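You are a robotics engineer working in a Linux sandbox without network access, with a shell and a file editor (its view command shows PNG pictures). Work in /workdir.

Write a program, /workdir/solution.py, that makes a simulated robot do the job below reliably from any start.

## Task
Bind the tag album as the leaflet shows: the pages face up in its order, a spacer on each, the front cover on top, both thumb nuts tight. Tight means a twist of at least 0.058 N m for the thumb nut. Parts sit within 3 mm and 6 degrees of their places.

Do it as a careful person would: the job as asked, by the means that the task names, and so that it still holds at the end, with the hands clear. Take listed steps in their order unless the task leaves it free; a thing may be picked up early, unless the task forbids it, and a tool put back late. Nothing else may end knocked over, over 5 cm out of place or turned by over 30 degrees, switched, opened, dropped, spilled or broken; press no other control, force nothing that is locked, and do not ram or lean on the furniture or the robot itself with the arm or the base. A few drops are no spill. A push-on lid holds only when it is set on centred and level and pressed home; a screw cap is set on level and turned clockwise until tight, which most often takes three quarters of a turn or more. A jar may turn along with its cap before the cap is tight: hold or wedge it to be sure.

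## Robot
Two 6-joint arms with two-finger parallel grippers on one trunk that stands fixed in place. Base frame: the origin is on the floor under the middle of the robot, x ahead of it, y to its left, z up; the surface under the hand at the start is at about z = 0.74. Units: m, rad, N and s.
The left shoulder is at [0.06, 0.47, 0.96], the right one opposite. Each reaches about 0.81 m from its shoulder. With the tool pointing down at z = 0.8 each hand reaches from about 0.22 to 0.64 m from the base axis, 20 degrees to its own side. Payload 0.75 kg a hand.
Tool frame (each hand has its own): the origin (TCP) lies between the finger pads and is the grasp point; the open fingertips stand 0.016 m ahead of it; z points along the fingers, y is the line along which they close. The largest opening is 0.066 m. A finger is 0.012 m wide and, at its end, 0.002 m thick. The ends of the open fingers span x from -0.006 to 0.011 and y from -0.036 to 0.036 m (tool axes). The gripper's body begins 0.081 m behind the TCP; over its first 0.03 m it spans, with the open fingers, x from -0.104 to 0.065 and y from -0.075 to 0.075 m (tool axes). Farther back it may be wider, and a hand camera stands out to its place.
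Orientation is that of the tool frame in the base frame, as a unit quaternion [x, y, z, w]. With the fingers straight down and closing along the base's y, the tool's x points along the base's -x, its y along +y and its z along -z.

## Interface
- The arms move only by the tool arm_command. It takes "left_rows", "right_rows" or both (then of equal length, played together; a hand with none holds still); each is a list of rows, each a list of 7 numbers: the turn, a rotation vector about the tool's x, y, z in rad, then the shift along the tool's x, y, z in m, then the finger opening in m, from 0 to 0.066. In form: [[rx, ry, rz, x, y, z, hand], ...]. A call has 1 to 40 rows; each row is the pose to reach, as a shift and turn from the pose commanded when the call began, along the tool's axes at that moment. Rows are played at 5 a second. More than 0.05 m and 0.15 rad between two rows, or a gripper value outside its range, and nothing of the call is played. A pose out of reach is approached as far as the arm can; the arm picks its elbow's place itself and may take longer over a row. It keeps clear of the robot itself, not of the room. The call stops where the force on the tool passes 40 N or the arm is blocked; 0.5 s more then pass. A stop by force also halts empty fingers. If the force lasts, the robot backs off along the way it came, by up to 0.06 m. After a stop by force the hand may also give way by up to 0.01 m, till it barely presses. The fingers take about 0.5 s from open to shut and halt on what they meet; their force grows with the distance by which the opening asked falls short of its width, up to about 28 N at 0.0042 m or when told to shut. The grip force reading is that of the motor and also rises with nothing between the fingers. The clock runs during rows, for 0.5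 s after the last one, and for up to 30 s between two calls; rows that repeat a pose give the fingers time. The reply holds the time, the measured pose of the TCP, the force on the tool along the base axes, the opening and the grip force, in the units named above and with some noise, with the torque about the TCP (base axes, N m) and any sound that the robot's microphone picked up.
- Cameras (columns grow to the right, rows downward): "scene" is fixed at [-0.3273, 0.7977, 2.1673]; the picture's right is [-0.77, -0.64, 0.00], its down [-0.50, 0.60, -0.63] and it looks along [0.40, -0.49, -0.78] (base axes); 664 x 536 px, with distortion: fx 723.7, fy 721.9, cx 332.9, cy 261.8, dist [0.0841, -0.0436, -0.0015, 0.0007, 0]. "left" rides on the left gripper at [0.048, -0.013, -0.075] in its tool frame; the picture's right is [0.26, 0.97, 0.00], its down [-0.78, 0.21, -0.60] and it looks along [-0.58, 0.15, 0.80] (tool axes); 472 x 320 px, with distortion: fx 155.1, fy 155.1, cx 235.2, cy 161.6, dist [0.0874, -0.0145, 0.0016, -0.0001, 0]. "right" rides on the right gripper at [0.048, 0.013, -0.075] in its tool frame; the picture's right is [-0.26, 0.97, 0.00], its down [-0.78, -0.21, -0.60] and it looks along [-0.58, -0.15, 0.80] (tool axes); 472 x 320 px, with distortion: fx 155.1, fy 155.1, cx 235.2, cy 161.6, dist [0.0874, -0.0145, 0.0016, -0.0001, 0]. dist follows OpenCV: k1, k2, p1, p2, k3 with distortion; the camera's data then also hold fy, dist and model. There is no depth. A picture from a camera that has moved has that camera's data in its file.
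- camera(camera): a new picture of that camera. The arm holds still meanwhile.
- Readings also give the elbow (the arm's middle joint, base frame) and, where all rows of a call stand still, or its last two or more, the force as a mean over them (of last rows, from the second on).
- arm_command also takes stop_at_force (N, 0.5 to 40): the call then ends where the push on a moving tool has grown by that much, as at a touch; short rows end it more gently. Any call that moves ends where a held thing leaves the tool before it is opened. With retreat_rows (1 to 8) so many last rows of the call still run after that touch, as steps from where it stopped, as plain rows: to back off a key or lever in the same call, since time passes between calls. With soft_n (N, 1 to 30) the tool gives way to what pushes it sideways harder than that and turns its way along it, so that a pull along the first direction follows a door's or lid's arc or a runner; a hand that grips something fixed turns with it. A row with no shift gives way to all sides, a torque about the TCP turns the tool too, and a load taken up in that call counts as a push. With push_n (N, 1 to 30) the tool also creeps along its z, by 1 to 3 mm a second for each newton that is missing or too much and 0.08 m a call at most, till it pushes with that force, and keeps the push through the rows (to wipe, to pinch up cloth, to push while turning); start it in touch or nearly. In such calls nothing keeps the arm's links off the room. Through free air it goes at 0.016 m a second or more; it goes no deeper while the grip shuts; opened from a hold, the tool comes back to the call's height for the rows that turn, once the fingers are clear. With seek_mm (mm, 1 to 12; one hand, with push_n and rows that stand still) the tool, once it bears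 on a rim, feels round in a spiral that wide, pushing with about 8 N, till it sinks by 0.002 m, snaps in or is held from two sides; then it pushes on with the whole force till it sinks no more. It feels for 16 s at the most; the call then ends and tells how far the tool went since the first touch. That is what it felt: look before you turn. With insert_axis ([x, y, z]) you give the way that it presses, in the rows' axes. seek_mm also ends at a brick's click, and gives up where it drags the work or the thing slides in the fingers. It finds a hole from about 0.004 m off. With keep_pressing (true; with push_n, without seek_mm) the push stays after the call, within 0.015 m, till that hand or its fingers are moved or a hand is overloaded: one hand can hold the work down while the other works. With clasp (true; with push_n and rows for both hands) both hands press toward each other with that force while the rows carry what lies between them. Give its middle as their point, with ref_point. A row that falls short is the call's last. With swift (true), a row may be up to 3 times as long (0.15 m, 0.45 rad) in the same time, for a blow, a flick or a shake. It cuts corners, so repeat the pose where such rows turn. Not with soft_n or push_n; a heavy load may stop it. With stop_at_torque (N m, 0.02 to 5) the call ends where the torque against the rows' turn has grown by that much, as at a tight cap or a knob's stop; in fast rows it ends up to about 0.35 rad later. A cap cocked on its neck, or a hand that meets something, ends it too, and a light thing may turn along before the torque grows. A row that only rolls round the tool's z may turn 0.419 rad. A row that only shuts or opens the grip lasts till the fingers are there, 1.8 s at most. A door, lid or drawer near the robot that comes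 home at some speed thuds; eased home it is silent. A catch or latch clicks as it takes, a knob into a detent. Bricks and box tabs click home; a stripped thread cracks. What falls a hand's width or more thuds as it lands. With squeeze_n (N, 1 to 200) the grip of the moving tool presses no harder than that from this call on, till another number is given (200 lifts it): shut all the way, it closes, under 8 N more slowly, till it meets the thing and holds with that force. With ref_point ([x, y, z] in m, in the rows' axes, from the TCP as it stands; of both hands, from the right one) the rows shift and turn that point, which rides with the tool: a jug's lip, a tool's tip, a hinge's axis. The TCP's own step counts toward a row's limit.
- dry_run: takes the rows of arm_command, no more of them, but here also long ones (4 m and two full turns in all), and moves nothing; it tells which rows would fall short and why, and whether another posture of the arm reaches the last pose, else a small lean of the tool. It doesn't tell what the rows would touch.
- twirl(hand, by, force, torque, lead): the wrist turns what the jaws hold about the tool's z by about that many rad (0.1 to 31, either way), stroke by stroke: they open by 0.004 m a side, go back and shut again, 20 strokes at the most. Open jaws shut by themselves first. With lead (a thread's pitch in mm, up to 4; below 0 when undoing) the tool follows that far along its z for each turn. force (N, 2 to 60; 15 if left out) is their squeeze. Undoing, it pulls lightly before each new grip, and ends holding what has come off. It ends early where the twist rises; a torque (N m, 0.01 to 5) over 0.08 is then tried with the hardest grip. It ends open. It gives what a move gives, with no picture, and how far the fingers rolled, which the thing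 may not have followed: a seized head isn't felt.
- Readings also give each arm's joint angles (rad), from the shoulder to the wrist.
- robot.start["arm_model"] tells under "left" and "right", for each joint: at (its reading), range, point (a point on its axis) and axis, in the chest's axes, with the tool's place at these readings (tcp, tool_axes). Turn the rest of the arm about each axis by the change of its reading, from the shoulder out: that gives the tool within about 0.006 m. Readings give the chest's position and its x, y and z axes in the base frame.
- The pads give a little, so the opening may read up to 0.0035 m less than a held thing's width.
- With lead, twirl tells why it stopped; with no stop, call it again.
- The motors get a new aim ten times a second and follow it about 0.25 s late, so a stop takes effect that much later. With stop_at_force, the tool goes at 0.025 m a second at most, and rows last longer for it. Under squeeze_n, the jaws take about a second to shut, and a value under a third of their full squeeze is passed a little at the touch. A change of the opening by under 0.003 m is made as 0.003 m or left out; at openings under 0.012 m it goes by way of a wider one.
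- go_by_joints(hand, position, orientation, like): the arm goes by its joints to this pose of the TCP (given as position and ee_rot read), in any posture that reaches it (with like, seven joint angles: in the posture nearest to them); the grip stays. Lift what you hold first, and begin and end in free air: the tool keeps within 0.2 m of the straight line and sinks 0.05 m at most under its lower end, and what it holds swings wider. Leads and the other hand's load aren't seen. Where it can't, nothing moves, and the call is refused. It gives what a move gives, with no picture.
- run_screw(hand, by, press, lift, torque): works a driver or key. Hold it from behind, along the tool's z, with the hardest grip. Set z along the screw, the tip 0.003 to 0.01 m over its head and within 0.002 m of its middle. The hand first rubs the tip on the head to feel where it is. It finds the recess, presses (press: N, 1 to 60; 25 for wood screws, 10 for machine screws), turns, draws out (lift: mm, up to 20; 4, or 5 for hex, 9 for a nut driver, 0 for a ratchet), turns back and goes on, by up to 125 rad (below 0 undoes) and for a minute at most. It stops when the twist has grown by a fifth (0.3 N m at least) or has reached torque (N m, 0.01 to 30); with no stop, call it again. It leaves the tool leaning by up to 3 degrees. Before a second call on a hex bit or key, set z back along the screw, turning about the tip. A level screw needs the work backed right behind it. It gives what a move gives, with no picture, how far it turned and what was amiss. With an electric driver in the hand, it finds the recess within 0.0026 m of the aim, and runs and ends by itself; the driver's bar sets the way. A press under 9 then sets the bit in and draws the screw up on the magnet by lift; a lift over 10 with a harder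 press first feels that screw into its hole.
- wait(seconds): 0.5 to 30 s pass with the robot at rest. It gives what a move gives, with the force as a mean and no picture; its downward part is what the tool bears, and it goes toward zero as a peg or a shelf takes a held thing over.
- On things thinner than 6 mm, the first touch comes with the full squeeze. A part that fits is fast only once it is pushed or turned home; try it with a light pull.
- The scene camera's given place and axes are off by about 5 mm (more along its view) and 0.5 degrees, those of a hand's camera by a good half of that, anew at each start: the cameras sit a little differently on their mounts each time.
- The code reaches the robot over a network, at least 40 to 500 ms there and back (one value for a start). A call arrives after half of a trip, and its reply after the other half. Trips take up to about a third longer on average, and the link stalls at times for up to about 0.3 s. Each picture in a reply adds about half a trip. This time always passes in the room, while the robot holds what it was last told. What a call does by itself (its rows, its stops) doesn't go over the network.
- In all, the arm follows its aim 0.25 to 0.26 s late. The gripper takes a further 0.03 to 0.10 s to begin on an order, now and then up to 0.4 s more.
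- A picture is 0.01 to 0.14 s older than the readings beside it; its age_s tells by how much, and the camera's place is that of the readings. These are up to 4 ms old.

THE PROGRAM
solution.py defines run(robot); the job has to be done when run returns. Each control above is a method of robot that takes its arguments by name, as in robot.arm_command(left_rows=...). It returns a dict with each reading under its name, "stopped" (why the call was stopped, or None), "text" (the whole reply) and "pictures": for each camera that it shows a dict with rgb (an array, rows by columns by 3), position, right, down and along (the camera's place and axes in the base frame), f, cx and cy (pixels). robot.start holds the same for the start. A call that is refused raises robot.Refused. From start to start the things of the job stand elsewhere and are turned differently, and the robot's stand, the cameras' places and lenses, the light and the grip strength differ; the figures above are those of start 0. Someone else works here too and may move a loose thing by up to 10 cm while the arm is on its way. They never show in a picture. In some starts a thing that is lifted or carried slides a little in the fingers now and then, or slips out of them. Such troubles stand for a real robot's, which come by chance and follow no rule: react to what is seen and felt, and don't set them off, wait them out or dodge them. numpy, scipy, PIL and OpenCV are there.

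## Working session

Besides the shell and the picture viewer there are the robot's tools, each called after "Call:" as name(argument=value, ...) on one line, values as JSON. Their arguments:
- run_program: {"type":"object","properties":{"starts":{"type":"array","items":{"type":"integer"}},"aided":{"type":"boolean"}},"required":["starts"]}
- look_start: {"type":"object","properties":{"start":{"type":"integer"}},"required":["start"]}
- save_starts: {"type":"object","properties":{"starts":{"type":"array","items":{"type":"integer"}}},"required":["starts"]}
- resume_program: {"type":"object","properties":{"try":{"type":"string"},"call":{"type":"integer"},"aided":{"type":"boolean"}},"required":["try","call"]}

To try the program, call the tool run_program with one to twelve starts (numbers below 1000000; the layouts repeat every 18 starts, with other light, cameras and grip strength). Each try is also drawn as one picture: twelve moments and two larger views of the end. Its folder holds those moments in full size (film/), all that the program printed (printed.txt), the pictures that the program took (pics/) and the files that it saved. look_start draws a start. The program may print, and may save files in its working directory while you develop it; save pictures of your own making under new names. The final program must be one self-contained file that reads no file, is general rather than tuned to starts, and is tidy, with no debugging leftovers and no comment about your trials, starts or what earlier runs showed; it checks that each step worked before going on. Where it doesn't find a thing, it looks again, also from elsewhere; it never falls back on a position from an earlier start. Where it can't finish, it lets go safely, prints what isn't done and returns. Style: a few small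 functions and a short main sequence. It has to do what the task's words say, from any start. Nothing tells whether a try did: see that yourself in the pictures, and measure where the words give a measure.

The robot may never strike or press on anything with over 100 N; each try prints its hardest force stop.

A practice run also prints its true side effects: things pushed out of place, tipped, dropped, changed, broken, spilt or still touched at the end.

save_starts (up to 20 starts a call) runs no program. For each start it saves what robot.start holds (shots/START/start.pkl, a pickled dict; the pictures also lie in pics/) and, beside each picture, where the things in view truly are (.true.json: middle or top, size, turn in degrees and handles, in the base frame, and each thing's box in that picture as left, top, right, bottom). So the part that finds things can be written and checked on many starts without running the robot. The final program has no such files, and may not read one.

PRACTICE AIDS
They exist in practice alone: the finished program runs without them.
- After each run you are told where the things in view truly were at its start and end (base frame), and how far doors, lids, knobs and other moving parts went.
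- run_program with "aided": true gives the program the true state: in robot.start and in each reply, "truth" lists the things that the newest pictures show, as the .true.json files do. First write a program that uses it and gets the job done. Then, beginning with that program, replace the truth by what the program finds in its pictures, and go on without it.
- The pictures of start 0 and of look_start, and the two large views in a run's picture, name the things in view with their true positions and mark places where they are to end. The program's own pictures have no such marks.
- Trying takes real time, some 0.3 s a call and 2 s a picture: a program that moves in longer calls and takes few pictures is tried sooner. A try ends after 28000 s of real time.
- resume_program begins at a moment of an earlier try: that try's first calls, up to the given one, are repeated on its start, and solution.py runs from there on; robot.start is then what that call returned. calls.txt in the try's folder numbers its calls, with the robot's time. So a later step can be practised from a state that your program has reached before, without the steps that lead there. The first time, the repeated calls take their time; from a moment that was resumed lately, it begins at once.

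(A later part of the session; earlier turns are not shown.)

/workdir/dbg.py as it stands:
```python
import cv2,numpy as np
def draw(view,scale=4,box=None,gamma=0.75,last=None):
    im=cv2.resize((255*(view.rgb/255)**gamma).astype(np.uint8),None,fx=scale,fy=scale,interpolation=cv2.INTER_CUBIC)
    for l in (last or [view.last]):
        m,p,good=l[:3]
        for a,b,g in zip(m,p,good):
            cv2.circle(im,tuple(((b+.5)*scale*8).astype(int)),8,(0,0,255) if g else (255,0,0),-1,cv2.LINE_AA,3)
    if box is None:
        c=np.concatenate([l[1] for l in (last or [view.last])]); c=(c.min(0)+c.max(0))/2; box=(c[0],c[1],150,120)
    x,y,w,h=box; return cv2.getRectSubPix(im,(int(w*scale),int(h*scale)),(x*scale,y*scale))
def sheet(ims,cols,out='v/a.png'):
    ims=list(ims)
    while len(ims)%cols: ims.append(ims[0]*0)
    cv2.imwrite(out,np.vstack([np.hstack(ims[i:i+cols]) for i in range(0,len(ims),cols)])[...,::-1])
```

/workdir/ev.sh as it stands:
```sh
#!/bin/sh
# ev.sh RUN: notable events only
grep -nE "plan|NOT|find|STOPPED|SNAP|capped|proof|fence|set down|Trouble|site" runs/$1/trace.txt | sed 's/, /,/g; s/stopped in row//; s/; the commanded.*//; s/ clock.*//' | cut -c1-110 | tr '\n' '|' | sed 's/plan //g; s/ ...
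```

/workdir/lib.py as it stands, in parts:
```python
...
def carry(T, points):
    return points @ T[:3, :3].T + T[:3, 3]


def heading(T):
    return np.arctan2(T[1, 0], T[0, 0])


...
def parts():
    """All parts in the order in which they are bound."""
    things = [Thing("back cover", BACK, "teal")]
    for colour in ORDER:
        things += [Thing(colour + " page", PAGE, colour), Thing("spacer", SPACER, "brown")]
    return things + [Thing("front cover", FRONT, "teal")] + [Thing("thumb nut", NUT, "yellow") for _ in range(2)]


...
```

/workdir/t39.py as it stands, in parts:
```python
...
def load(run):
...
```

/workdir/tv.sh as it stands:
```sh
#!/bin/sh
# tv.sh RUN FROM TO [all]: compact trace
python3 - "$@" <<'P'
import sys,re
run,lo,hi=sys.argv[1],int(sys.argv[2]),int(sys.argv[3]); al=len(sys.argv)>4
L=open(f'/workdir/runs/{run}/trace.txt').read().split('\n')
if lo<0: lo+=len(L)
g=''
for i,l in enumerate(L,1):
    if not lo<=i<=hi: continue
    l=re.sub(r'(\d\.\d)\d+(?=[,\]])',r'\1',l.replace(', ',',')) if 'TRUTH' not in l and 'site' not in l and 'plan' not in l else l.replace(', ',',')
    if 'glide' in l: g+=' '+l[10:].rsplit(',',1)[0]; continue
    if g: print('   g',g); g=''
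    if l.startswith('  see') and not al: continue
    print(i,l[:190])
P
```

```bash
cd /workdir; sed -i 's/capped|proof|/tighten|/' ev.sh; for s in 6 9 12; do echo == $s; ./ev.sh 043_start$s; done
```

```text
== 6
1:SNAP survey log 32|2:site [0.37,-0.05,0.74,0.0,0.0,1.5]|3:back cover right 0.01 [0.12,0.12,-1.57]|29:set down back cover True|32:SNAP laid log 61|34:pink page left 0.06 [0.0,0.15,0.0]|76:SNAP 0 log 104|78:spacer left 0.06 [0.0,0.3,0.0]|129:SNAP 1 log 154|131:yellow page right 0.06 [0.0,0.0,0.0]|171:SNAP 2 log 195|173:spacer right 0.06 [0.0,0.3,0.0]|240:SNAP 3 log 260|242:green page left 0.06 [0.0,0.15,0.0]|287:SNAP 4 log 306|289:spacer left 0.06 [0.0,0.3,0.0]|330:SNAP 5 log 345|332:blue page right 0.06 [0.0,0.0,0.0]|376:SNAP 6 log 389|378:spacer right 0.06 [0.0,0.3,0.0]|467:SNAP 7 log 465|469:purple page left 0.06 [0.0,0.0,0.0]|539:SNAP 8 log 529|541:spacer left 0.02 [-0.35,-0.35,-1.54] [0.47,0.05,0.74,0.0,0.0,0.09]|565:set down spacer True|566:spacer left 0.06 [-0.24,0.0,3.13]|569:find spacer True 0.56|570:spacer left 0.06 [-0.24,0.0,3.13]|574:find spacer True 0.56|575:spacer left 0.06 [-0.24,0.0,3.13]|622:SNAP 9 log 619|624:front cover right 0.06 [0.0,0.0,0.0]|665:SNAP 10 log 659|667:thumb nut right 0.02 [0.0,0.0,0.0]|716:fence [-0.48,-0.17,-1.8,-0.44]|761:STOPPED 827  10 (right hand): the torque grew by the amount asked|762:STOPPED 828  7 (right hand): the torque grew by the amount asked|764:tighten -0.02 25|765:SNAP 12 log 834|767:thumb nut right 0.02 [0.0,-0.15,0.0] [0.42,-0.12,0.75,0.0,0.0,0.0]|771:find thumb nut True 0.89|772:thumb nut right 0.02 [0.0,-0.15,0.0] [0.42,-0.12,0.75,0.0,0.0,0.0]|775:find thumb nut True 0.88|776:thumb nut right 0.02 [0.0,-0.15,0.0] [0.42,-0.12,0.75,0.0,0.0,0.0]|779:find thumb nut True 0.9|780:thumb nut right 0.02 [0.0,-0.15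,0.0] [0.42,-0.12,0.75,0.0,0.0,0.0]|783:find thumb nut True 0.89|784:thumb nut right 0.02 [0.0,-0.15,0.0] [0.42,-0.12,0.75,0.0,0.0,0.0]|788:find thumb nut True 0.89|789:thumb nut right 0.02 [0.0,-0.15,0.0] [0.42,-0.12,0.75,0.0,0.0,0.0]|793:find thumb nut True 0.89|794:thumb nut right 0.02 [0.0,-0.15,0.0] [0.42,-0.12,0.75,0.0,0.0,0.0]|798:find thumb nut True 0.89|799:thumb nut right 0.02 [0.0,-0.15,0.0] [0.42,-0.12,0.75,0.0,0.0,0.0]|803:find thumb nut True 0.89|815:    raise Trouble(f"the {thing.name} cannot be picked up")|816:lib.Trouble: the thumb nut cannot be picked up|
== 9
1:SNAP survey log 32|2:site [0.22,0.01,0.74,0.0,0.0,1.7]|3:back cover left 0.01 [0.0,0.0,0.0]|20:find back cover True 0.89|21:back cover left 0.01 [0.0,0.0,0.0]|50:set down back cover True|53:SNAP laid log 82|55:pink page left 0.06 [0.0,0.0,0.0]|230:NOT THREADED pink page|240:set down pink page True|241:find back cover False 0.17|242:find back cover True 0.91|243:find back cover False 0.19|244:find back cover False 0.26|245:find back cover False 0.17|246:find back cover False 0.2|247:find back cover False 0.19|248:find back cover False 0.03|249:find back cover False 0.15|250:find back cover False 0.16|251:find back cover False 0.2|252:find back cover False 0.01|253:find back cover False 0.16|254:find back cover False 0.16|255:find back cover False 0.18|256:find back cover False 0.18|264:    find(world,world.album)|266:  File "/workdir/lib.py",line 735,in find|267:    raise Trouble(f"the {thing.name} is nowhere to be seen")|268:lib.Trouble: the back cover is nowhere to be seen|
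== 12
1:SNAP survey log 32|2:site [0.32,-0.02,0.74,0.0,0.0,1.5]|3:back cover left 0.04 [0.0,0.0,3.14]|30:set down back cover True|33:SNAP laid log 61|35:pink page left 0.06 [0.0,0.0,0.0]|57:NOT THREADED pink page|64:set down pink page True|65:find back cover True 1.04|66:pink page left 0.06 [0.0,0.0,0.0]|96:NOT THREADED pink page|103:set down pink page True|104:find back cover True 1.05|105:pink page left 0.06 [0.0,0.0,0.0]|126:NOT THREADED pink page|134:set down pink page True|135:find back cover True 1.05|136:pink page left 0.06 [0.0,0.0,0.0]|157:NOT THREADED pink page|165:set down pink page True|166:find back cover True 1.04|167:pink page left 0.06 [0.0,0.0,0.0]|237:SNAP 0 log 275|239:spacer left 0.06 [0.0,0.3,0.0]|282:SNAP 1 log 317|284:yellow page right 0.06 [0.0,0.0,0.0]|326:SNAP 2 log 359|328:spacer left 0.06 [0.0,0.3,0.0]|373:SNAP 3 log 404|375:green page left 0.06 [0.0,0.0,0.0]|419:SNAP 4 log 449|421:spacer left 0.06 [0.0,0.3,0.0]|463:SNAP 5 log 490|465:blue page right 0.06 [0.0,0.0,0.0]|507:SNAP 6 log 532|509:spacer right 0.06 [0.0,0.3,0.0]|554:SNAP 7 log 575|556:purple page left 0.06 [0.0,0.0,0.0]|569:STOPPED 591  8 (left hand): the held thing left the tool|571:find purple page True 0.99|572:purple page left 0.06 [0.0,0.0,0.0]|616:SNAP 8 log 640|618:spacer right 0.06 [0.0,0.3,0.0]|664:SNAP 9 log 685|666:front cover right 0.06 [0.0,0.0,0.0]|705:SNAP 10 log 721|707:thumb nut right 0.02 [0.0,0.0,0.0]|756:fence [-0.8,0.8,-1.3,-5.8]|802:STOPPED 890  12 (right hand): the torque grew by the amount asked|803:STOPPED 891  7 (right hand): the torque grew by the amount asked|805:tighten -0.02 25|806:SNAP 12 log 897|808:thumb nut right 0.02 [0.0,-0.3,0.0] [0.42,-0.08,0.75,0.0,0.0,0.0]|821:find thumb nut False 0.0|822:find thumb nut False 0.01|823:find thumb nut False 0.01|824:find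 thumb nut False 0.32|825:find thumb nut False 0.27|826:find thumb nut False 0.0|827:find thumb nut False 0.04|828:find thumb nut False 0.03|829:find thumb nut False 0.01|830:find thumb nut False 0.01|831:find thumb nut False 0.09|832:find thumb nut False 0.04|833:find thumb nut False 0.03|834:find thumb nut False 0.1|846:    find(world,thing)|848:  File "/workdir/lib.py",line 735,in find|849:    raise Trouble(f"the {thing.name} is nowhere to be seen")|850:lib.Trouble: the thumb nut is nowhere to be seen|
```

```bash
cd /workdir; for s in 5 13 15 16 3 4 7 11 14; do echo == $s; grep -nE "NOT|find|tighten|set down" runs/043_start$s/trace.txt | cut -c1-60 | tr '\n' '|'; echo; done
```

```text
== 5
28:set down back cover True|471:set down spacer True|585:set down thumb nut True|683:tighten -0.02 28|781:tighten 0.02 26|810:tighten -0.02 1|
== 13
28:set down back cover True|630:tighten -0.02 26|723:tighten 0.02 25|754:tighten -0.02 1|
== 15
36:set down back cover True|475:set down spacer True|479:find spacer True 0.57|674:tighten -0.02 27|679:find thumb nut True 0.79|703:set down thumb nut True|799:tighten 0.02 25|827:tighten -0.02 1|
== 16
29:set down back cover True|588:set down thumb nut True|592:find thumb nut True 0.9|593:find thumb nut True 0.72|686:tighten -0.02 25|710:set down thumb nut True|809:tighten 0.02 25|840:tighten -0.02 2|871:tighten 0.02 1|
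== 3
31:set down back cover True|809:tighten -0.02 25|903:tighten 0.02 27|936:tighten -0.02 2|968:tighten 0.02 1|
== 4
29:set down back cover True|780:tighten -0.02 26|873:tighten 0.02 25|903:tighten -0.02 1|
== 7
31:set down back cover True|316:set down spacer True|684:tighten -0.02 26|689:find thumb nut True 0.79|695:find thumb nut True 0.9|700:find thumb nut True 0.9|724:set down thumb nut True|815:tighten 0.02 26|848:tighten -0.02 1|
== 11
28:set down back cover True|222:find green page True 0.81|638:tighten -0.02 25|754:tighten 0.02 27|785:tighten -0.02 2|812:tighten 0.02 1|
== 14
30:set down back cover True|649:tighten -0.02 26|671:set down thumb nut True|675:find thumb nut True 0.9|784:tighten 0.02 25|815:tighten -0.02 1|
```

```bash
cd /workdir; ./tv.sh 043_start6 765 804 all; echo; ./tv.sh 043_start12 806 822 all; cat fv.py
```

```text
765 SNAP 12 log 834 clock 1600.7
766    TRUTH [(' cover',[0.372,0.003,0.767],81.0,0),('m page',[0.372,0.002,0.746],81.0,0),('spacer',[0.362,-0.053,0.748],-99.0,0),('m page',[0.371,0.003,0.754],82.0,0),('spacer',[0.362,-0.053,0.
767 plan thumb nut right 0.02 [0.0,-0.15,0.0] [0.42,-0.12,0.75,0.0,0.0,0.0]
768   see thumb nut [1.0,0.9] 0.85 [0.6,-1.5,0.2,-0.2,-0.3,7.1]
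769   see thumb nut [1.0,0.8] 0.59 [0.0,-0.1,0.6,0.4,-0.1,2.2]
770   see thumb nut [1.0,0.7] None None
771 find thumb nut True 0.89
772 plan thumb nut right 0.02 [0.0,-0.15,0.0] [0.42,-0.12,0.75,0.0,0.0,0.0]
773   see thumb nut [1.0,0.9] 0.81 [-1.0,-0.9,-1.1,-5.0,0.9,4.1]
774   see thumb nut [1.0,0.7] None None
775 find thumb nut True 0.88
776 plan thumb nut right 0.02 [0.0,-0.15,0.0] [0.42,-0.12,0.75,0.0,0.0,0.0]
777   see thumb nut [1.0,0.9] 0.71 [-1.0,-0.5,1.6,5.6,3.9,48.3]
778   see thumb nut [1.0,0.8] None None
779 find thumb nut True 0.9
780 plan thumb nut right 0.02 [0.0,-0.15,0.0] [0.42,-0.12,0.75,0.0,0.0,0.0]
781   see thumb nut [1.0,0.9] 0.85 [-1.3,-0.5,-0.0,1.7,-0.5,3.5]
782   see thumb nut [1.0,0.7] 0.52 [3.2,-0.9,-1.3,6.0,4.3,-18.4]
783 find thumb nut True 0.89
784 plan thumb nut right 0.02 [0.0,-0.15,0.0] [0.42,-0.12,0.75,0.0,0.0,0.0]
785   see thumb nut [1.0,0.9] 0.74 [-0.8,-0.9,-1.3,-3.3,1.9,17.9]
786   see thumb nut [1.0,0.7] 0.61 [-0.3,3.6,2.6,6.0,-12.8,21.0]
787   see thumb nut [1.0,0.7] 0.51 [0.4,-3.7,-0.2,7.7,-3.0,7.5]
788 find thumb nut True 0.89
789 plan thumb nut right 0.02 [0.0,-0.15,0.0] [0.42,-0.12,0.75,0.0,0.0,0.0]
790   see thumb nut [1.0,0.9] 0.71 [-2.3,-0.1,1.9,-5.5,1.9,11.3]
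791   see thumb nut [1.0,0.8] 0.62 [-0.8,0.1,1.5,3.6,-3.8,59.3]
792   see thumb nut [1.0,0.7] None None
793 find thumb nut True 0.89
794 plan thumb nut right 0.02 [0.0,-0.15,0.0] [0.42,-0.12,0.75,0.0,0.0,0.0]
795   see thumb nut [1.0,0.9] 0.78 [-1.3,-0.4,1.4,2.9,-0.2,8.5]
796   see thumb nut [1.0,0.8] 0.66 [-1.0,0.0,1.5,-6.9,-8.5,49.7]
797   see thumb nut [1.0,0.7] None None
798 find thumb nut True 0.89
799 plan thumb nut right 0.02 [0.0,-0.15,0.0] [0.42,-0.12,0.75,0.0,0.0,0.0]
800   see thumb nut [1.0,0.9] 0.86 [-1.5,-0.6,1.1,11.1,3.1,45.7]
801   see thumb nut [1.0,0.8] 0.59 [-0.7,0.0,1.7,0.8,-9.1,-1.4]
802   see thumb nut [1.0,0.7] None None
803 find thumb nut True 0.89
804 Traceback (most recent call last):

806 SNAP 12 log 897 clock 1961.8
807    TRUTH [(' cover',[0.331,0.042,0.767],80.0,0),('m page',[0.329,0.043,0.746],82.0,0),('spacer',[0.32,-0.013,0.755],-99.0,0),('m page',[0.33,0.043,0.754],81.0,0),('spacer',[0.321,-0.013,0.76
808 plan thumb nut right 0.02 [0.0,-0.3,0.0] [0.42,-0.08,0.75,0.0,0.0,0.0]
809   see thumb nut [1.0,0.9] 0.87 [-1.2,0.1,-0.4,-0.0,0.8,29.2]
810   see thumb nut [1.0,0.8] 0.66 [-0.7,-0.2,0.4,-0.3,-0.4,-9.3]
811   see thumb nut [1.0,0.7] 0.66 [0.5,0.1,-0.4,-0.0,0.1,-1.4]
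   g  -1.8,-0.5,12.0 -2.6,-1.0,7.4 -1.2,-0.7,4.5 0.8,0.3,3.1 1.4,0.6,1.4 -1.3,-1.4,-1.8
818   see thumb nut [1.0,0.7] 0.71 [0.0,0.0,-0.6,-0.1,0.2,-1.4]
819 take thumb nut right [1.7,-1.6,0.8,-14.6,1.6,4.6]
820 width 0.0
821 find thumb nut False 0.0
822 find thumb nut False 0.01
"""fv.py run first last [tagfilter]: draws logged fits"""
import sys,pickle,cv2,numpy as np
from dbg import sheet
F=pickle.load(open(f'runs/{sys.argv[1]}/fits.pkl','rb'))
lo,hi=int(sys.argv[2]),int(sys.argv[3]); tags=sys.argv[4].split(',') if len(sys.argv)>4 and sys.argv[4] else None
w=int(sys.argv[5]) if len(sys.argv)>5 else 150; sc=480/w; ims=[]
for tag,rgb,last,n in F:
    if not lo<=n<=hi or tags and not any(t in tag for t in tags): continue
    im=cv2.resize((255*(np.asarray(rgb)/255)**0.75).astype(np.uint8),None,fx=sc,fy=sc,interpolation=cv2.INTER_CUBIC); c=(236,120)
    if last is not None:
        for b,g in zip(last[1],last[2]): cv2.circle(im,tuple(((b+.5)*sc*8).astype(int)),8,(0,0,255) if g else (255,0,0),-1,cv2.LINE_AA,3)
        c=(last[1].min(0)+last[1].max(0))/2
    im=cv2.getRectSubPix(im,(480,400),(c[0]*sc,c[1]*sc)); cv2.putText(im,f'{n} {tag}',(4,18),0,0.6,(0,255,0),2); ims.append(im)
print(len(ims)); ims=ims[:int(sys.argv[6]) if len(sys.argv)>6 else 8]; sheet(ims,4 if len(ims)>6 else min(3,len(ims)))
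```

```bash
cd /workdir; ./tv.sh 043_start12 33 64 all; echo;  ./tv.sh 043_start9 1 80 all
```

```text
33 SNAP laid log 61 clock None
34    TRUTH [(' cover',[0.324,0.033,0.767],86.0,0)]
35 plan pink page left 0.06 [0.0,0.0,0.0] False
36   see pink page [1.0,0.8] 0.97 [-0.3,-1.3,-1.3,-3.6,-3.0,-2.4]
37   see pink page [1.0,0.8] 0.94 [-0.2,0.1,0.0,-2.5,0.0,-1.2]
38   see pink page [1.0,0.8] 0.94 [0.1,-0.2,0.1,-0.8,0.1,1.1]
   g  2.1,0.2,14.3 0.6,0.7,12.1 2.0,0.2,10.5 -0.1,0.3,7.4 0.1,-0.5,5.3 0.6,-0.5,2.6 1.6,-0.3,2.5 0.4,-0.3,-0.3
47   see pink page [1.0,0.8] 0.93 [0.1,0.1,-0.0,-0.7,0.1,-2.2]
48 take pink page left [-0.2,0.4,0.4,15.2,2.4,4.2]
49 width 57.5
50 in hand pink page 0.87 [-0.3,0.5,0.0,-8.7,3.8,0.2]
51 in hand pink page 0.95 [-0.3,0.5,0.0,-5.6,2.4,-0.2]
52   see top [0.1,0.0] None None
53 album moved False [-0.0,-0.0,-0.0,0.0,0.0,0.0]
54 in hand pink page 0.9 [-0.2,0.4,0.1,-3.8,3.9,0.7]
55   see top [0.1,0.0] None None
56 album moved False [-0.0,-0.0,-0.0,0.0,0.0,0.0]
57 NOT THREADED pink page
58 in hand pink page 0.93 [-0.0,0.5,-0.1,-3.9,3.6,-0.4]
   g  -2.5,0.1,9.5 -0.3,0.2,6.2 -0.4,0.3,4.3 0.0,0.6,2.8 0.5,-0.2,-0.1
64 set down pink page True

1 SNAP survey log 32 clock 71.4
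2 site [0.22,0.01,0.74,0.0,0.0,1.7]
3 plan back cover left 0.01 [0.0,0.0,0.0] False
4   see top [0.9,0.8] 0.87 [-0.5,2.5,-0.8,0.5,6.9,15.3]
5   see posts [0.9,0.8] 0.81 [0.0,-0.0,-0.2,3.0,-1.4,0.5]
6   see top [0.9,0.8] 0.82 [1.2,0.5,-0.8,0.9,2.4,-2.8]
7   see posts [0.9,0.8] 0.88 [-0.2,0.2,0.0,-3.8,-1.9,-1.7]
8   see top [0.8,0.9] 0.87 [-0.1,0.2,-0.6,0.3,1.1,4.8]
9   see posts [0.8,0.9] 0.75 [-0.0,0.0,-0.1,-0.3,-1.7,-0.1]
10   see top [0.9,0.8] 0.81 [0.5,-0.2,0.1,0.6,0.5,-10.1]
11   see posts [0.9,0.8] 0.72 [0.0,0.0,-0.1,0.2,-1.1,-0.5]
12   see top [0.9,0.9] 0.87 [-0.1,0.5,-0.2,0.3,0.2,11.0]
13   see posts [0.9,0.9] 0.78 [-0.0,0.0,-0.1,-0.3,-1.4,-0.0]
14   see top [0.9,0.8] 0.87 [0.0,-0.5,0.4,1.3,0.7,-8.7]
15   see posts [0.9,0.8] 0.83 [0.0,0.0,-0.1,0.0,-1.2,-0.3]
   g  -2.5,3.9,7.5 -2.1,4.1,-2.2
18   see top [0.9,0.7] 0.79 [0.0,0.3,0.2,0.7,1.0,-3.0]
19   see posts [0.9,0.7] 0.88 [0.0,0.0,-0.1,0.7,-1.1,-0.0]
20 find back cover True 0.89
21 plan back cover left 0.01 [0.0,0.0,0.0] False
22   see top [0.9,0.8] 0.82 [0.7,2.2,0.1,1.2,2.0,9.9]
23   see posts [0.9,0.8] 0.76 [-0.1,-0.0,-0.0,-0.0,-1.7,-0.0]
24   see top [0.8,0.9] 0.8 [-0.6,0.2,0.7,0.8,0.4,-1.8]
25   see posts [0.8,0.9] 0.87 [0.0,-0.0,0.0,0.3,0.9,0.4]
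26   see top [0.8,0.8] 0.91 [1.0,-0.0,-0.4,0.6,0.7,1.1]
27   see posts [0.8,0.8] 0.68 [-0.0,0.1,-0.1,-2.1,-2.0,-1.7]
   g  -0.7,-1.6,17.1 -1.1,1.2,12.3 -1.6,2.2,8.4 1.2,-0.2,6.9 0.8,-0.6,4.0 1.2,-1.3,3.0 -1.5,2.2,-1.5
35   see top [0.9,0.7] 0.89 [0.1,0.0,0.1,0.9,1.2,-2.4]
36   see posts [0.9,0.7] 0.84 [0.0,0.1,-0.2,-0.9,-1.7,-1.5]
37 take back cover left [1.6,-1.7,1.4,6.2,12.1,-3.6]
38 width 3.9
39 in hand back cover 0.93 [-1.6,-1.5,0.3,-12.9,42.6,16.2]
40 in hand back cover 0.93 [-1.3,-1.9,0.1,-16.0,46.3,5.4]
   g  0.8,0.3,15.7 -0.9,2.7,9.8 -0.8,0.8,6.8 -0.9,0.5,4.9 -0.8,0.6,2.5 -0.5,-0.1,0.4 -0.4,-0.3,0.4 0.0,-0.9,0.1 0.1,-1.6,0.0
50 set down back cover True
51   see top [0.9,0.8] 0.82 [-2.4,-0.7,0.2,1.0,7.4,20.9]
52   see posts [0.9,0.8] 0.66 [0.0,0.1,-0.3,-2.2,-2.2,-1.2]
53 SNAP laid log 82 clock None
54    TRUTH [(' cover',[0.209,0.061,0.767],97.0,0),('spacer',[0.304,0.113,0.758],-91.0,0),('spacer',[0.404,0.111,0.758],-91.0,0),('spacer',[0.504,0.109,0.758],-91.0,0)]
55 plan pink page left 0.06 [0.0,0.0,0.0] False
56   see pink page [1.0,0.7] 0.99 [-0.2,-1.0,0.6,-1.6,-3.9,-2.5]
57   see pink page [1.0,0.7] 0.96 [-0.0,-0.0,0.2,-0.0,-0.1,-1.1]
58   see pink page [1.0,0.7] 0.94 [-0.1,-0.3,0.0,0.2,0.3,1.8]
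   g  -0.5,2.3,12.4 -0.6,0.4,9.7 -1.3,-0.3,7.2 -1.9,0.3,4.1 -1.8,0.3,0.5
64   see pink page [1.0,0.7] 0.94 [-0.2,-0.0,0.1,-1.2,0.3,-2.8]
65 take pink page left [-0.0,-1.8,-0.2,-1.5,8.6,2.8]
66 width 57.4
67 in hand pink page 0.94 [0.4,0.7,-0.0,-1.9,-0.3,-0.5]
68 in hand pink page 0.91 [0.2,0.7,0.2,-8.5,2.0,0.5]
69   see top [0.3,0.7] 0.97 [0.1,0.0,1.2,0.3,0.9,-0.2]
70   see posts [0.3,0.7] 0.41 [0.0,-0.0,0.0,0.6,6.5,-0.3]
71 album moved True [0.3,-0.0,0.0,0.0,0.4,-0.6]
72 in hand pink page 0.96 [0.2,0.7,0.3,-10.1,2.9,0.6]
73   see top [0.2,0.7] 0.98 [-0.1,0.1,-0.1,-0.2,0.0,4.0]
74   see posts [0.2,0.7] 0.41 [0.0,-0.0,0.1,0.7,2.2,-0.8]
75 album moved True [0.0,0.0,-0.0,0.0,0.1,3.0]
76 in hand pink page 0.94 [0.2,0.7,0.3,-8.6,2.2,0.7]
77   see top [0.2,0.7] 1.0 [-0.1,0.0,-0.1,-0.2,0.0,0.4]
78   see posts [0.2,0.7] 0.38 [0.0,-0.0,0.0,1.5,1.0,0.0]
79 album moved True [-0.1,0.0,-0.0,-0.0,0.0,0.5]
80 in hand pink page 0.95 [0.2,0.7,0.3,-8.1,2.1,0.8]
```

```bash
cd /workdir; python3 fv.py 043_start12 50 56 '' 400 6; cp v/a.png v/b.png; python3 fv.py 043_start6 767 778 '' 80 8
```

```text
5
7
```

View /workdir/v/b.png

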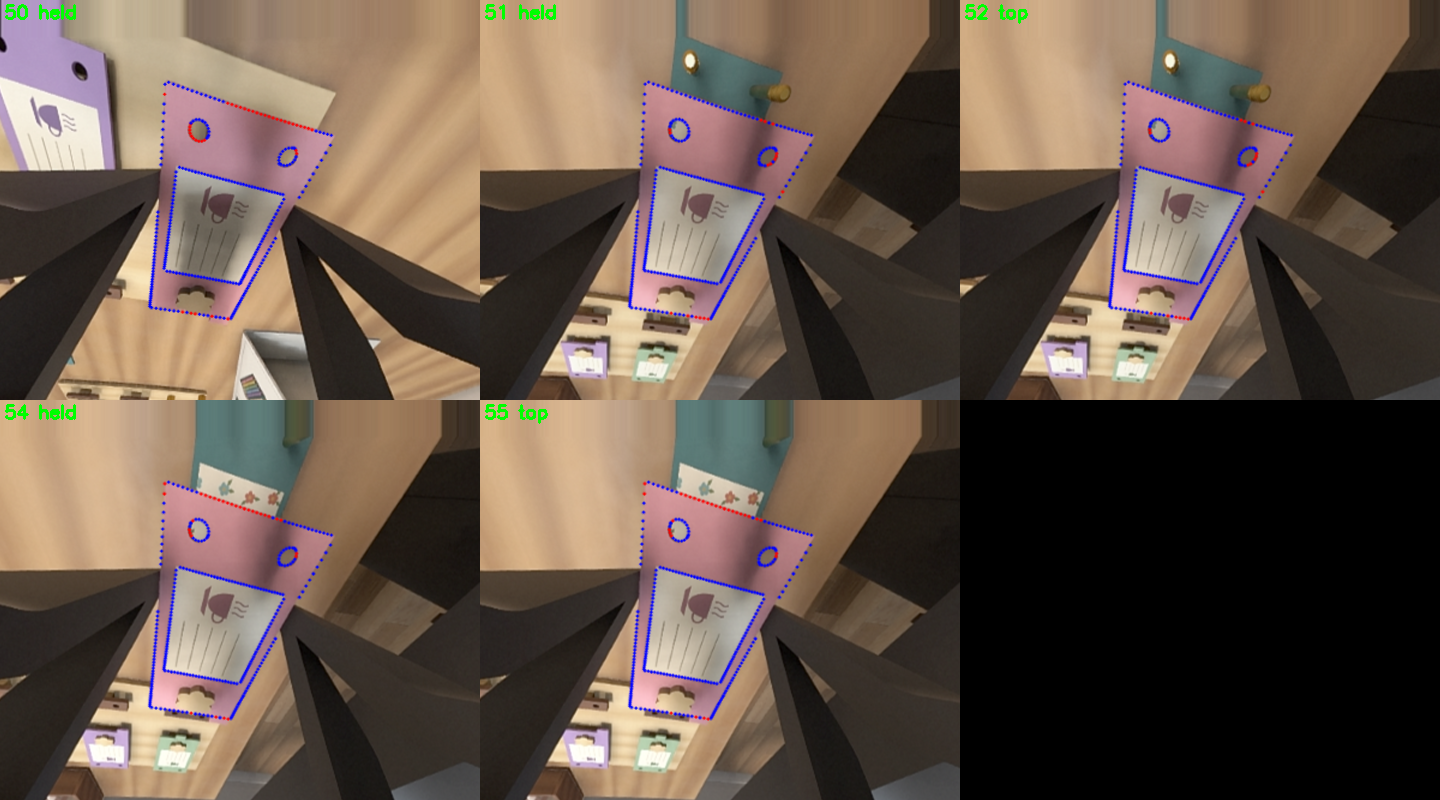

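View /workdir/v/a.png

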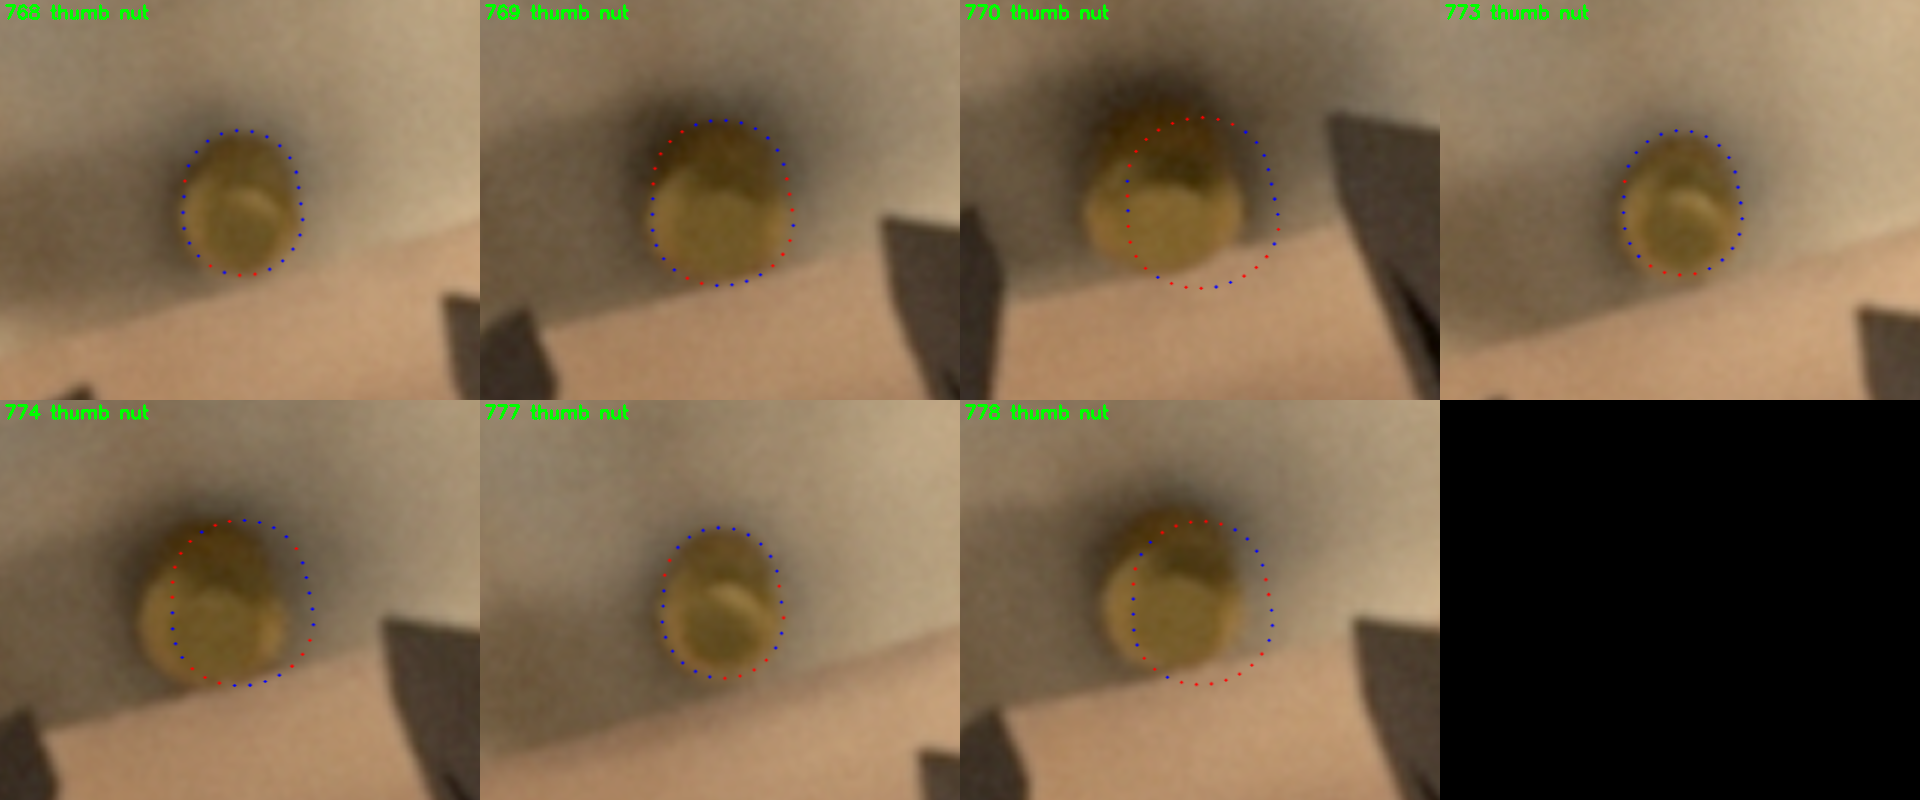

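```bash
cd /workdir; cat dev.py | head -70; cat > t48.py <<'E'
import sys,pickle,numpy as np
from lib import *
import dev
for r in sys.argv[1:]:
    d=pickle.load(open(f'runs/{r}/snap_survey.pkl','rb'))
    W=d if isinstance(d,World) else d
    print(r,W.edge,W.leaflet)
    for t in W.things: print('  ',t.name,None if t.pose is None else np.round([*carry(t.pose,t.shape.middle),np.degrees(heading(t.pose))],3))
E
python3 t48.py 043_start9
```

```text
import pickle, numpy as np, traceback, time
import lib
class Logged:
    """Development proxy: records every call and reply."""
    def __init__(s,robot):
        s._r=robot; s.start=robot.start; s.Refused=robot.Refused; s.log=[('start',{},s._clean(robot.start))]; s.n=0
    def _clean(s,r):
        return {k:(v if k!='pictures' else {a:dict(b) for a,b in v.items()}) for k,v in r.items()}
    def __getattr__(s,n):
        if n.startswith('__'): raise AttributeError(n)
        f=getattr(s._r,n)
        def g(**k):
            r=f(**k); c=s._clean(r); s.n+=1
            if r.get('stopped'): lib.note('STOPPED',len(s.log),r['stopped'])
            s.log.append((n,k,c)); return r
        return g
    def save(s):
        pickle.dump(s.log,open('log.pkl','wb')); pickle.dump(lib.FITS,open('fits.pkl','wb'))
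        open('trace.txt','w').write('\n'.join(lib.TRACE)+'\n')
def snap(W,name):
    d=dict(spread=W.spread,boards=W.boards,bare=W.bare,edge=W.edge,leaflet=W.leaflet,stack=[W.things.index(t) for t in W.stack],start=W.robot.log[0][2],
      things=[(t.pose,W.things.index(t.base),t.height) for t in W.things],
      arms=[{k:v for k,v in a.__dict__.items() if k not in('robot','taken')} for a in W.arms])
    pickle.dump(d,open(f'snap_{name}.pkl','wb')); lib.note('SNAP',name,'log',len(W.robot.log)-1,'clock',W.robot.log[-1][2].get('clock'))
def restore(robot,path):
    d=pickle.load(open(path,'rb')); robot.start=d['start']; robot.log[0]=('start',{},d['start'])
    W=lib.World(robot,lib.parts()); W.spread,W.boards,W.edge=d['spread'],d['boards'],d['edge']
    W.bare=sorted(d.get('bare',W.bare)); W.leaflet=d.get('leaflet',0.7)
    W.stack=[W.things[i] for i in d['stack']]
    for t,(p,b,h) in zip(W.things,d['things']): t.pose,t.base,t.height=p,W.things[b],h
    for a,x in zip(W.arms,d['arms']): a.__dict__.update(x)
    return W
def tr(robot,names=('back cover',)):
    T=robot.log[-1][2].get('truth') or []
    lib.note('   TRUTH',[(t['name'][-6:],t['centre'],t['yaw'],t['tilt']) for t in T if abs(t['centre'][1])<0.13 and 'board' not in t['name']])Traceback (most recent call last):
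  File "/workdir/t48.py", line 7, in <module>
    print(r,W.edge,W.leaflet)
            ^^^^^^
AttributeError: 'dict' object has no attribute 'edge'
```

```bash
cd /workdir; ./tv.sh 043_start9 80 232 | cut -c1-170 | head -60; ls runs/043_start12/pics | tail -20 | tr '\n' ' '
```

```text
80 in hand pink page 0.95 [0.2,0.7,0.3,-8.1,2.1,0.8]
83 album moved True [-0.0,-0.1,0.0,0.0,-0.0,-1.2]
84 in hand pink page 0.94 [0.2,0.7,0.2,-8.4,1.5,0.3]
87 album moved True [0.0,0.0,0.0,0.0,-0.0,0.0]
   g  3.1,17.0,21.6 3.9,13.5,22.3 3.3,11.4,22.4 3.3,11.3,22.3 3.3,11.3,22.3 3.2,11.2,22.2 3.2,11.2,22.1 3.2,11.1,22.1 3.2,11.1,22.0 3.2,11.1,22.0 3.1,11.1,21.9 3.5,10.9,2
118 in hand pink page 0.96 [0.2,0.7,0.3,-9.1,3.2,0.8]
119 depth 3.0 [3.0,10.8,21.0,-37.2] [-0.0,-0.0,0.0,-0.6,1.7,0.5]
120 in hand pink page 0.96 [0.2,0.7,0.3,-7.9,4.0,1.1]
123 album moved True [-0.0,0.3,0.0,-0.0,0.0,1.8]
124 in hand pink page 0.96 [0.2,0.7,0.4,-8.3,4.3,1.0]
127 album moved True [0.1,-0.0,0.0,0.0,0.0,-1.1]
128 in hand pink page 0.96 [0.2,0.7,0.3,-7.6,3.1,0.6]
131 album moved True [0.0,0.1,-0.0,-0.0,0.0,1.2]
132 in hand pink page 0.96 [0.2,0.7,0.4,-7.9,4.0,0.8]
135 album moved True [-0.0,-0.0,0.0,0.0,0.0,-1.3]
136 in hand pink page 0.96 [0.2,0.7,0.4,-9.4,4.2,0.5]
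139 album moved True [0.0,0.0,-0.0,-0.0,0.0,-0.5]
   g  5.2,-2.1,23.9 4.7,-2.3,23.4 4.8,-2.8,23.7 4.8,-3.0,23.8 4.8,-3.3,23.9 4.8,-3.5,23.9 4.8,-3.3,24.0 4.7,-3.5,24.0 4.7,-3.6,24.0 4.7,-3.7,24.0 4.7,-3.8,24.0 4.8,-4.0,2
170 in hand pink page 0.97 [0.2,0.7,0.4,-9.9,5.1,0.1]
171 depth 3.0 [4.3,-4.3,22.9,-8.0] [0.0,0.0,0.0,-0.4,0.9,-0.3]
172 in hand pink page 0.94 [0.2,0.7,0.4,-11.2,6.0,0.3]
175 album moved True [-0.0,-0.1,-0.0,0.0,0.0,-1.5]
176 in hand pink page 0.94 [0.2,0.6,0.5,-9.6,7.1,1.2]
179 album moved True [0.0,0.3,0.0,-0.0,0.0,1.6]
180 in hand pink page 0.93 [0.2,0.6,0.5,-9.9,6.7,1.2]
183 album moved True [0.0,0.0,-0.0,-0.0,0.0,1.0]
184 in hand pink page 0.94 [0.2,0.6,0.4,-8.6,6.5,1.2]
187 album moved True [0.1,-0.0,-0.0,-0.0,0.0,0.8]
188 in hand pink page 0.95 [0.2,0.7,0.4,-9.7,6.5,0.7]
191 album moved True [-0.1,-0.1,0.0,0.0,0.0,-3.8]
   g  3.4,-6.6,25.8 3.8,-7.4,26.0 3.8,-7.5,26.0 3.6,-7.6,26.0 3.6,-7.7,25.9 3.6,-7.8,25.9 3.6,-7.9,25.9 3.4,-7.9,25.9 3.4,-8.0,25.9 3.3,-8.1,25.8 3.3,-8.1,25.8 3.3,-8.2,2
222 in hand pink page 0.93 [0.2,0.7,0.5,-8.7,9.4,-0.2]
223 depth 3.0 [2.8,-8.6,24.9,0.8] [0.0,0.0,0.0,1.0,2.9,-0.8]
224 in hand pink page 0.96 [0.2,0.7,0.5,-10.8,9.7,-0.6]
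226 album moved False [0.0,0.0,0.0,-0.0,0.0,0.0]
227 in hand pink page 0.95 [0.2,0.7,0.6,-11.1,10.5,0.1]
229 album moved False [0.0,0.0,0.0,-0.0,0.0,0.0]
230 NOT THREADED pink page
231 in hand pink page 0.95 [0.5,0.7,0.2,-2.2,8.2,-0.1]
977_right.json 977_right.png 980_right.json 980_right.png 982_right.json 982_right.png 984_right.json 984_right.png 986_right.json 986_right.png 988_right.json 988_right.png 991_left.json 991_left.png 994_right.json 994_right.png 997_left.json 997_left.png 999_left.json 999_left.png 
```

```bash
cd /workdir; cat > t48.py <<'E'
import sys,pickle,numpy as np
from lib import *
for r in sys.argv[1:]:
    d=pickle.load(open(f'runs/{r}/snap_survey.pkl','rb'))
    print(r,round(d['edge'],3),round(d['leaflet'],3))
    if len(sys.argv)<3:
      for t,(p,b,h) in zip(parts(),d['things']): print('  ',t.name,None if p is None else np.round([*carry(p,t.shape.middle),np.degrees(heading(p))],3).tolist())
    else: print('   missing',[t.name for t,(p,b,h) in zip(parts(),d['things']) if p is None])
E
python3 t48.py 043_start9; python3 t48.py $(cd runs; ls -d 043*); python3 - <<'E'
import pickle
L=pickle.load(open('/workdir/runs/043_start9/log.pkl','rb'))
for i in (108,112,118): print(i,L[i][0],L[i][2].get('text','')[:900])
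E
```

```text
043_start9 0.148 0.594
   back cover [0.427, -0.053, 0.744, -98.128]
   pink page [0.507, 0.253, 0.759, -89.823]
   spacer [0.307, 0.119, 0.761, 90.142]
   yellow page [0.307, -0.375, 0.758, -86.417]
   spacer [0.398, -0.242, 0.761, 93.192]
   green page [0.306, 0.253, 0.758, -89.971]
   spacer [0.406, 0.119, 0.761, 89.966]
   blue page [0.407, -0.368, 0.759, -86.67]
   spacer [0.506, 0.119, 0.761, 89.967]
   purple page [0.406, 0.253, 0.758, -89.859]
   spacer [0.299, -0.248, 0.761, 93.601]
   front cover [0.507, -0.366, 0.759, -87.001]
   thumb nut [0.177, -0.09, 0.762, 33.296]
   thumb nut [0.273, -0.036, 0.76, -45.215]
043_start11 0.233 0.579
   missing ['green page']
043_start12 0.281 0.661
   missing []
043_start13 0.27 0.614
   missing []
043_start14 0.276 0.636
   missing []
043_start15 0.323 0.694
   missing []
043_start16 0.317 0.678
   missing []
043_start3 0.26 0.616
   missing []
043_start4 0.237 0.585
   missing []
043_start5 0.322 0.697
   missing []
043_start6 0.333 0.698
   missing []
043_start7 0.272 0.642
   missing []
043_start9 0.148 0.594
   missing []
108 arm_command clock: 226.5
left_position: [0.2145, 0.0478, 0.8301]
left_ee_rot: [0.728, -0.685, 0.017, 0.011]
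left_wrist_force: [-1.2, 1.1, 2.2]
left_ft_torque: [0.13, 0.12, 0.03]
left_width: 0.0574
left_grasp_force: 10.1
left_joint angles: [1.218, 0.485, 0.0, 1.679, 0.007, 0.935, 2.845]
left_elbow: [0.1269, 0.289, 1.1968]
left hand out of reach, approached as far as the arm can: row 2 (row 2: the arm would meet the robot's body; short by 0.008 m and 0.017 rad)
right_position: [0.3473, -0.3461, 0.9301]
right_ee_rot: [0.037, 0.999, 0.013, 0.003]
right_wrist_force: [0.1, -0.6, 0.2]
right_ft_torque: [0.01, 0.01, -0.02]
right_width: 0.0659
right_grasp_force: 0.1
right_joint angles: [0.393, -0.063, 0.0, 2.093, 0.024, 1.094, 0.454]
right_elbow: [0.098, -0.454, 1.2631]
left joints allow a turn about the tool's z of: [0.0, 0.0]
chest position: [0.0001, 0.0, 0.96]
chest axes: [[1.0, 0.0, 0.0], [0.0, 1.0, 0.0],
112 arm_command clock: 230.0
left_position: [0.2147, 0.0398, 0.8292]
left_ee_rot: [0.731, -0.682, 0.022, 0.017]
left_wrist_force: [0.1, 0.3, 1.6]
left_ft_torque: [0.16, 0.11, 0.01]
left_width: 0.0574
left_grasp_force: 10.0
left_joint angles: [1.22, 0.501, 0.0, 1.656, 0.014, 0.929, 2.854]
left_elbow: [0.127, 0.2859, 1.1951]
left hand out of reach, approached as far as the arm can: row 2 (row 2: the arm would meet the robot's body; short by 0.003 m and 0.017 rad)
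right_position: [0.3473, -0.3461, 0.9302]
right_ee_rot: [0.037, 0.999, 0.013, 0.003]
right_wrist_force: [1.6, 0.9, -0.2]
right_ft_torque: [0.02, 0.02, -0.04]
right_width: 0.0659
right_grasp_force: 0.1
right_joint angles: [0.393, -0.063, 0.0, 2.093, 0.024, 1.094, 0.454]
right_elbow: [0.098, -0.454, 1.2631]
left joints allow a turn about the tool's z of: [0.175, -0.175]
chest position: [0.0001, 0.0, 0.96]
chest axes: [[1.0, 0.0, 0.0], [0.0, 1.0, 0.
118 arm_command clock: 236.3
left_position: [0.2145, 0.0395, 0.8288]
left_ee_rot: [0.731, -0.682, 0.022, 0.017]
left_wrist_force: [-0.9, 2.2, 0.3]
left_ft_torque: [0.07, 0.03, -0.01]
left_width: 0.0574
left_grasp_force: 9.7
left_joint angles: [1.222, 0.503, 0.0, 1.656, 0.014, 0.927, 2.854]
left_elbow: [0.127, 0.285, 1.194]
left hand out of reach, approached as far as the arm can: row 2 (row 2: the arm would meet the robot's body; short by 0.004 m and 0.017 rad)
right_position: [0.3473, -0.3461, 0.9303]
right_ee_rot: [0.037, 0.999, 0.014, 0.003]
right_wrist_force: [-0.1, -0.1, -0.9]
right_ft_torque: [0.0, 0.02, 0.0]
right_width: 0.0659
right_grasp_force: 0.1
right_joint angles: [0.393, -0.063, 0.0, 2.093, 0.024, 1.094, 0.454]
right_elbow: [0.098, -0.454, 1.2631]
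left joints allow a turn about the tool's z of: [0.0, -0.175]
chest position: [0.0001, 0.0, 0.96]
chest axes: [[1.0, 0.0, 0.0], [0.0, 1.0, 0.0],
```

```bash
cd /workdir; python3 fv.py 043_start12 809 819 '' 130 4; cp v/a.png v/b.png; python3 - <<'E'
import pickle,numpy as np,cv2
from dbg import sheet
L=pickle.load(open('/workdir/runs/043_start12/log.pkl','rb'))
ims=[]
for i in range(897,len(L)):
    n,k,c=L[i]
    if n=='camera' and len(ims)<12:
        im=np.array(c['pictures'][k['camera']]['rgb']).copy(); cv2.putText(im,f"{i} {k['camera']}",(4,18),0,0.6,(0,255,0),2); ims.append(im)
    if n=='arm_command' and i<916: print(i,c.get('right_width'),c.get('right_wrist_force'),[ (t['centre'],t['tilt']) for t in c.get('truth',[]) if 'nut' in t['name'] and t['centre'][0]>0.5])
sheet(ims[3:9],3)
E
```

```text
4
897 0.0275 [2.8, 3.5, -3.3] [([0.593, -0.144, 0.755], 0)]
898 0.0384 [-14.8, -9.1, -0.4] [([0.593, -0.144, 0.755], 0)]
900 0.0384 [3.8, 1.4, 2.2] [([0.593, -0.144, 0.755], 0)]
902 0.0384 [3.6, 3.2, 2.2] [([0.593, -0.144, 0.755], 0)]
904 0.0384 [-4.4, -3.2, 2.2] [([0.593, -0.144, 0.755], 0)]
905 0.0384 [-9.6, -6.2, 3.8] [([0.593, -0.144, 0.755], 0)]
906 0.0384 [-4.0, -3.0, 2.9] [([0.593, -0.144, 0.755], 0)]
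907 0.0384 [3.9, 2.5, 2.7] [([0.593, -0.144, 0.755], 0)]
908 0.0384 [3.1, 3.4, 1.7] [([0.593, -0.144, 0.755], 0)]
910 0.0 [-9.9, -6.8, 2.7] [([0.623, -0.145, 0.747], 0)]
911 0.0381 [-9.7, -7.2, 0.4] [([0.623, -0.145, 0.747], 0)]
912 0.0381 [4.4, 2.8, -4.8] [([0.623, -0.145, 0.747], 0)]
913 0.0381 [0.3, 0.9, -4.9] [([0.623, -0.145, 0.747], 0)]
914 0.066 [11.2, 6.3, -1.8] [([0.623, -0.145, 0.747], 0)]
```

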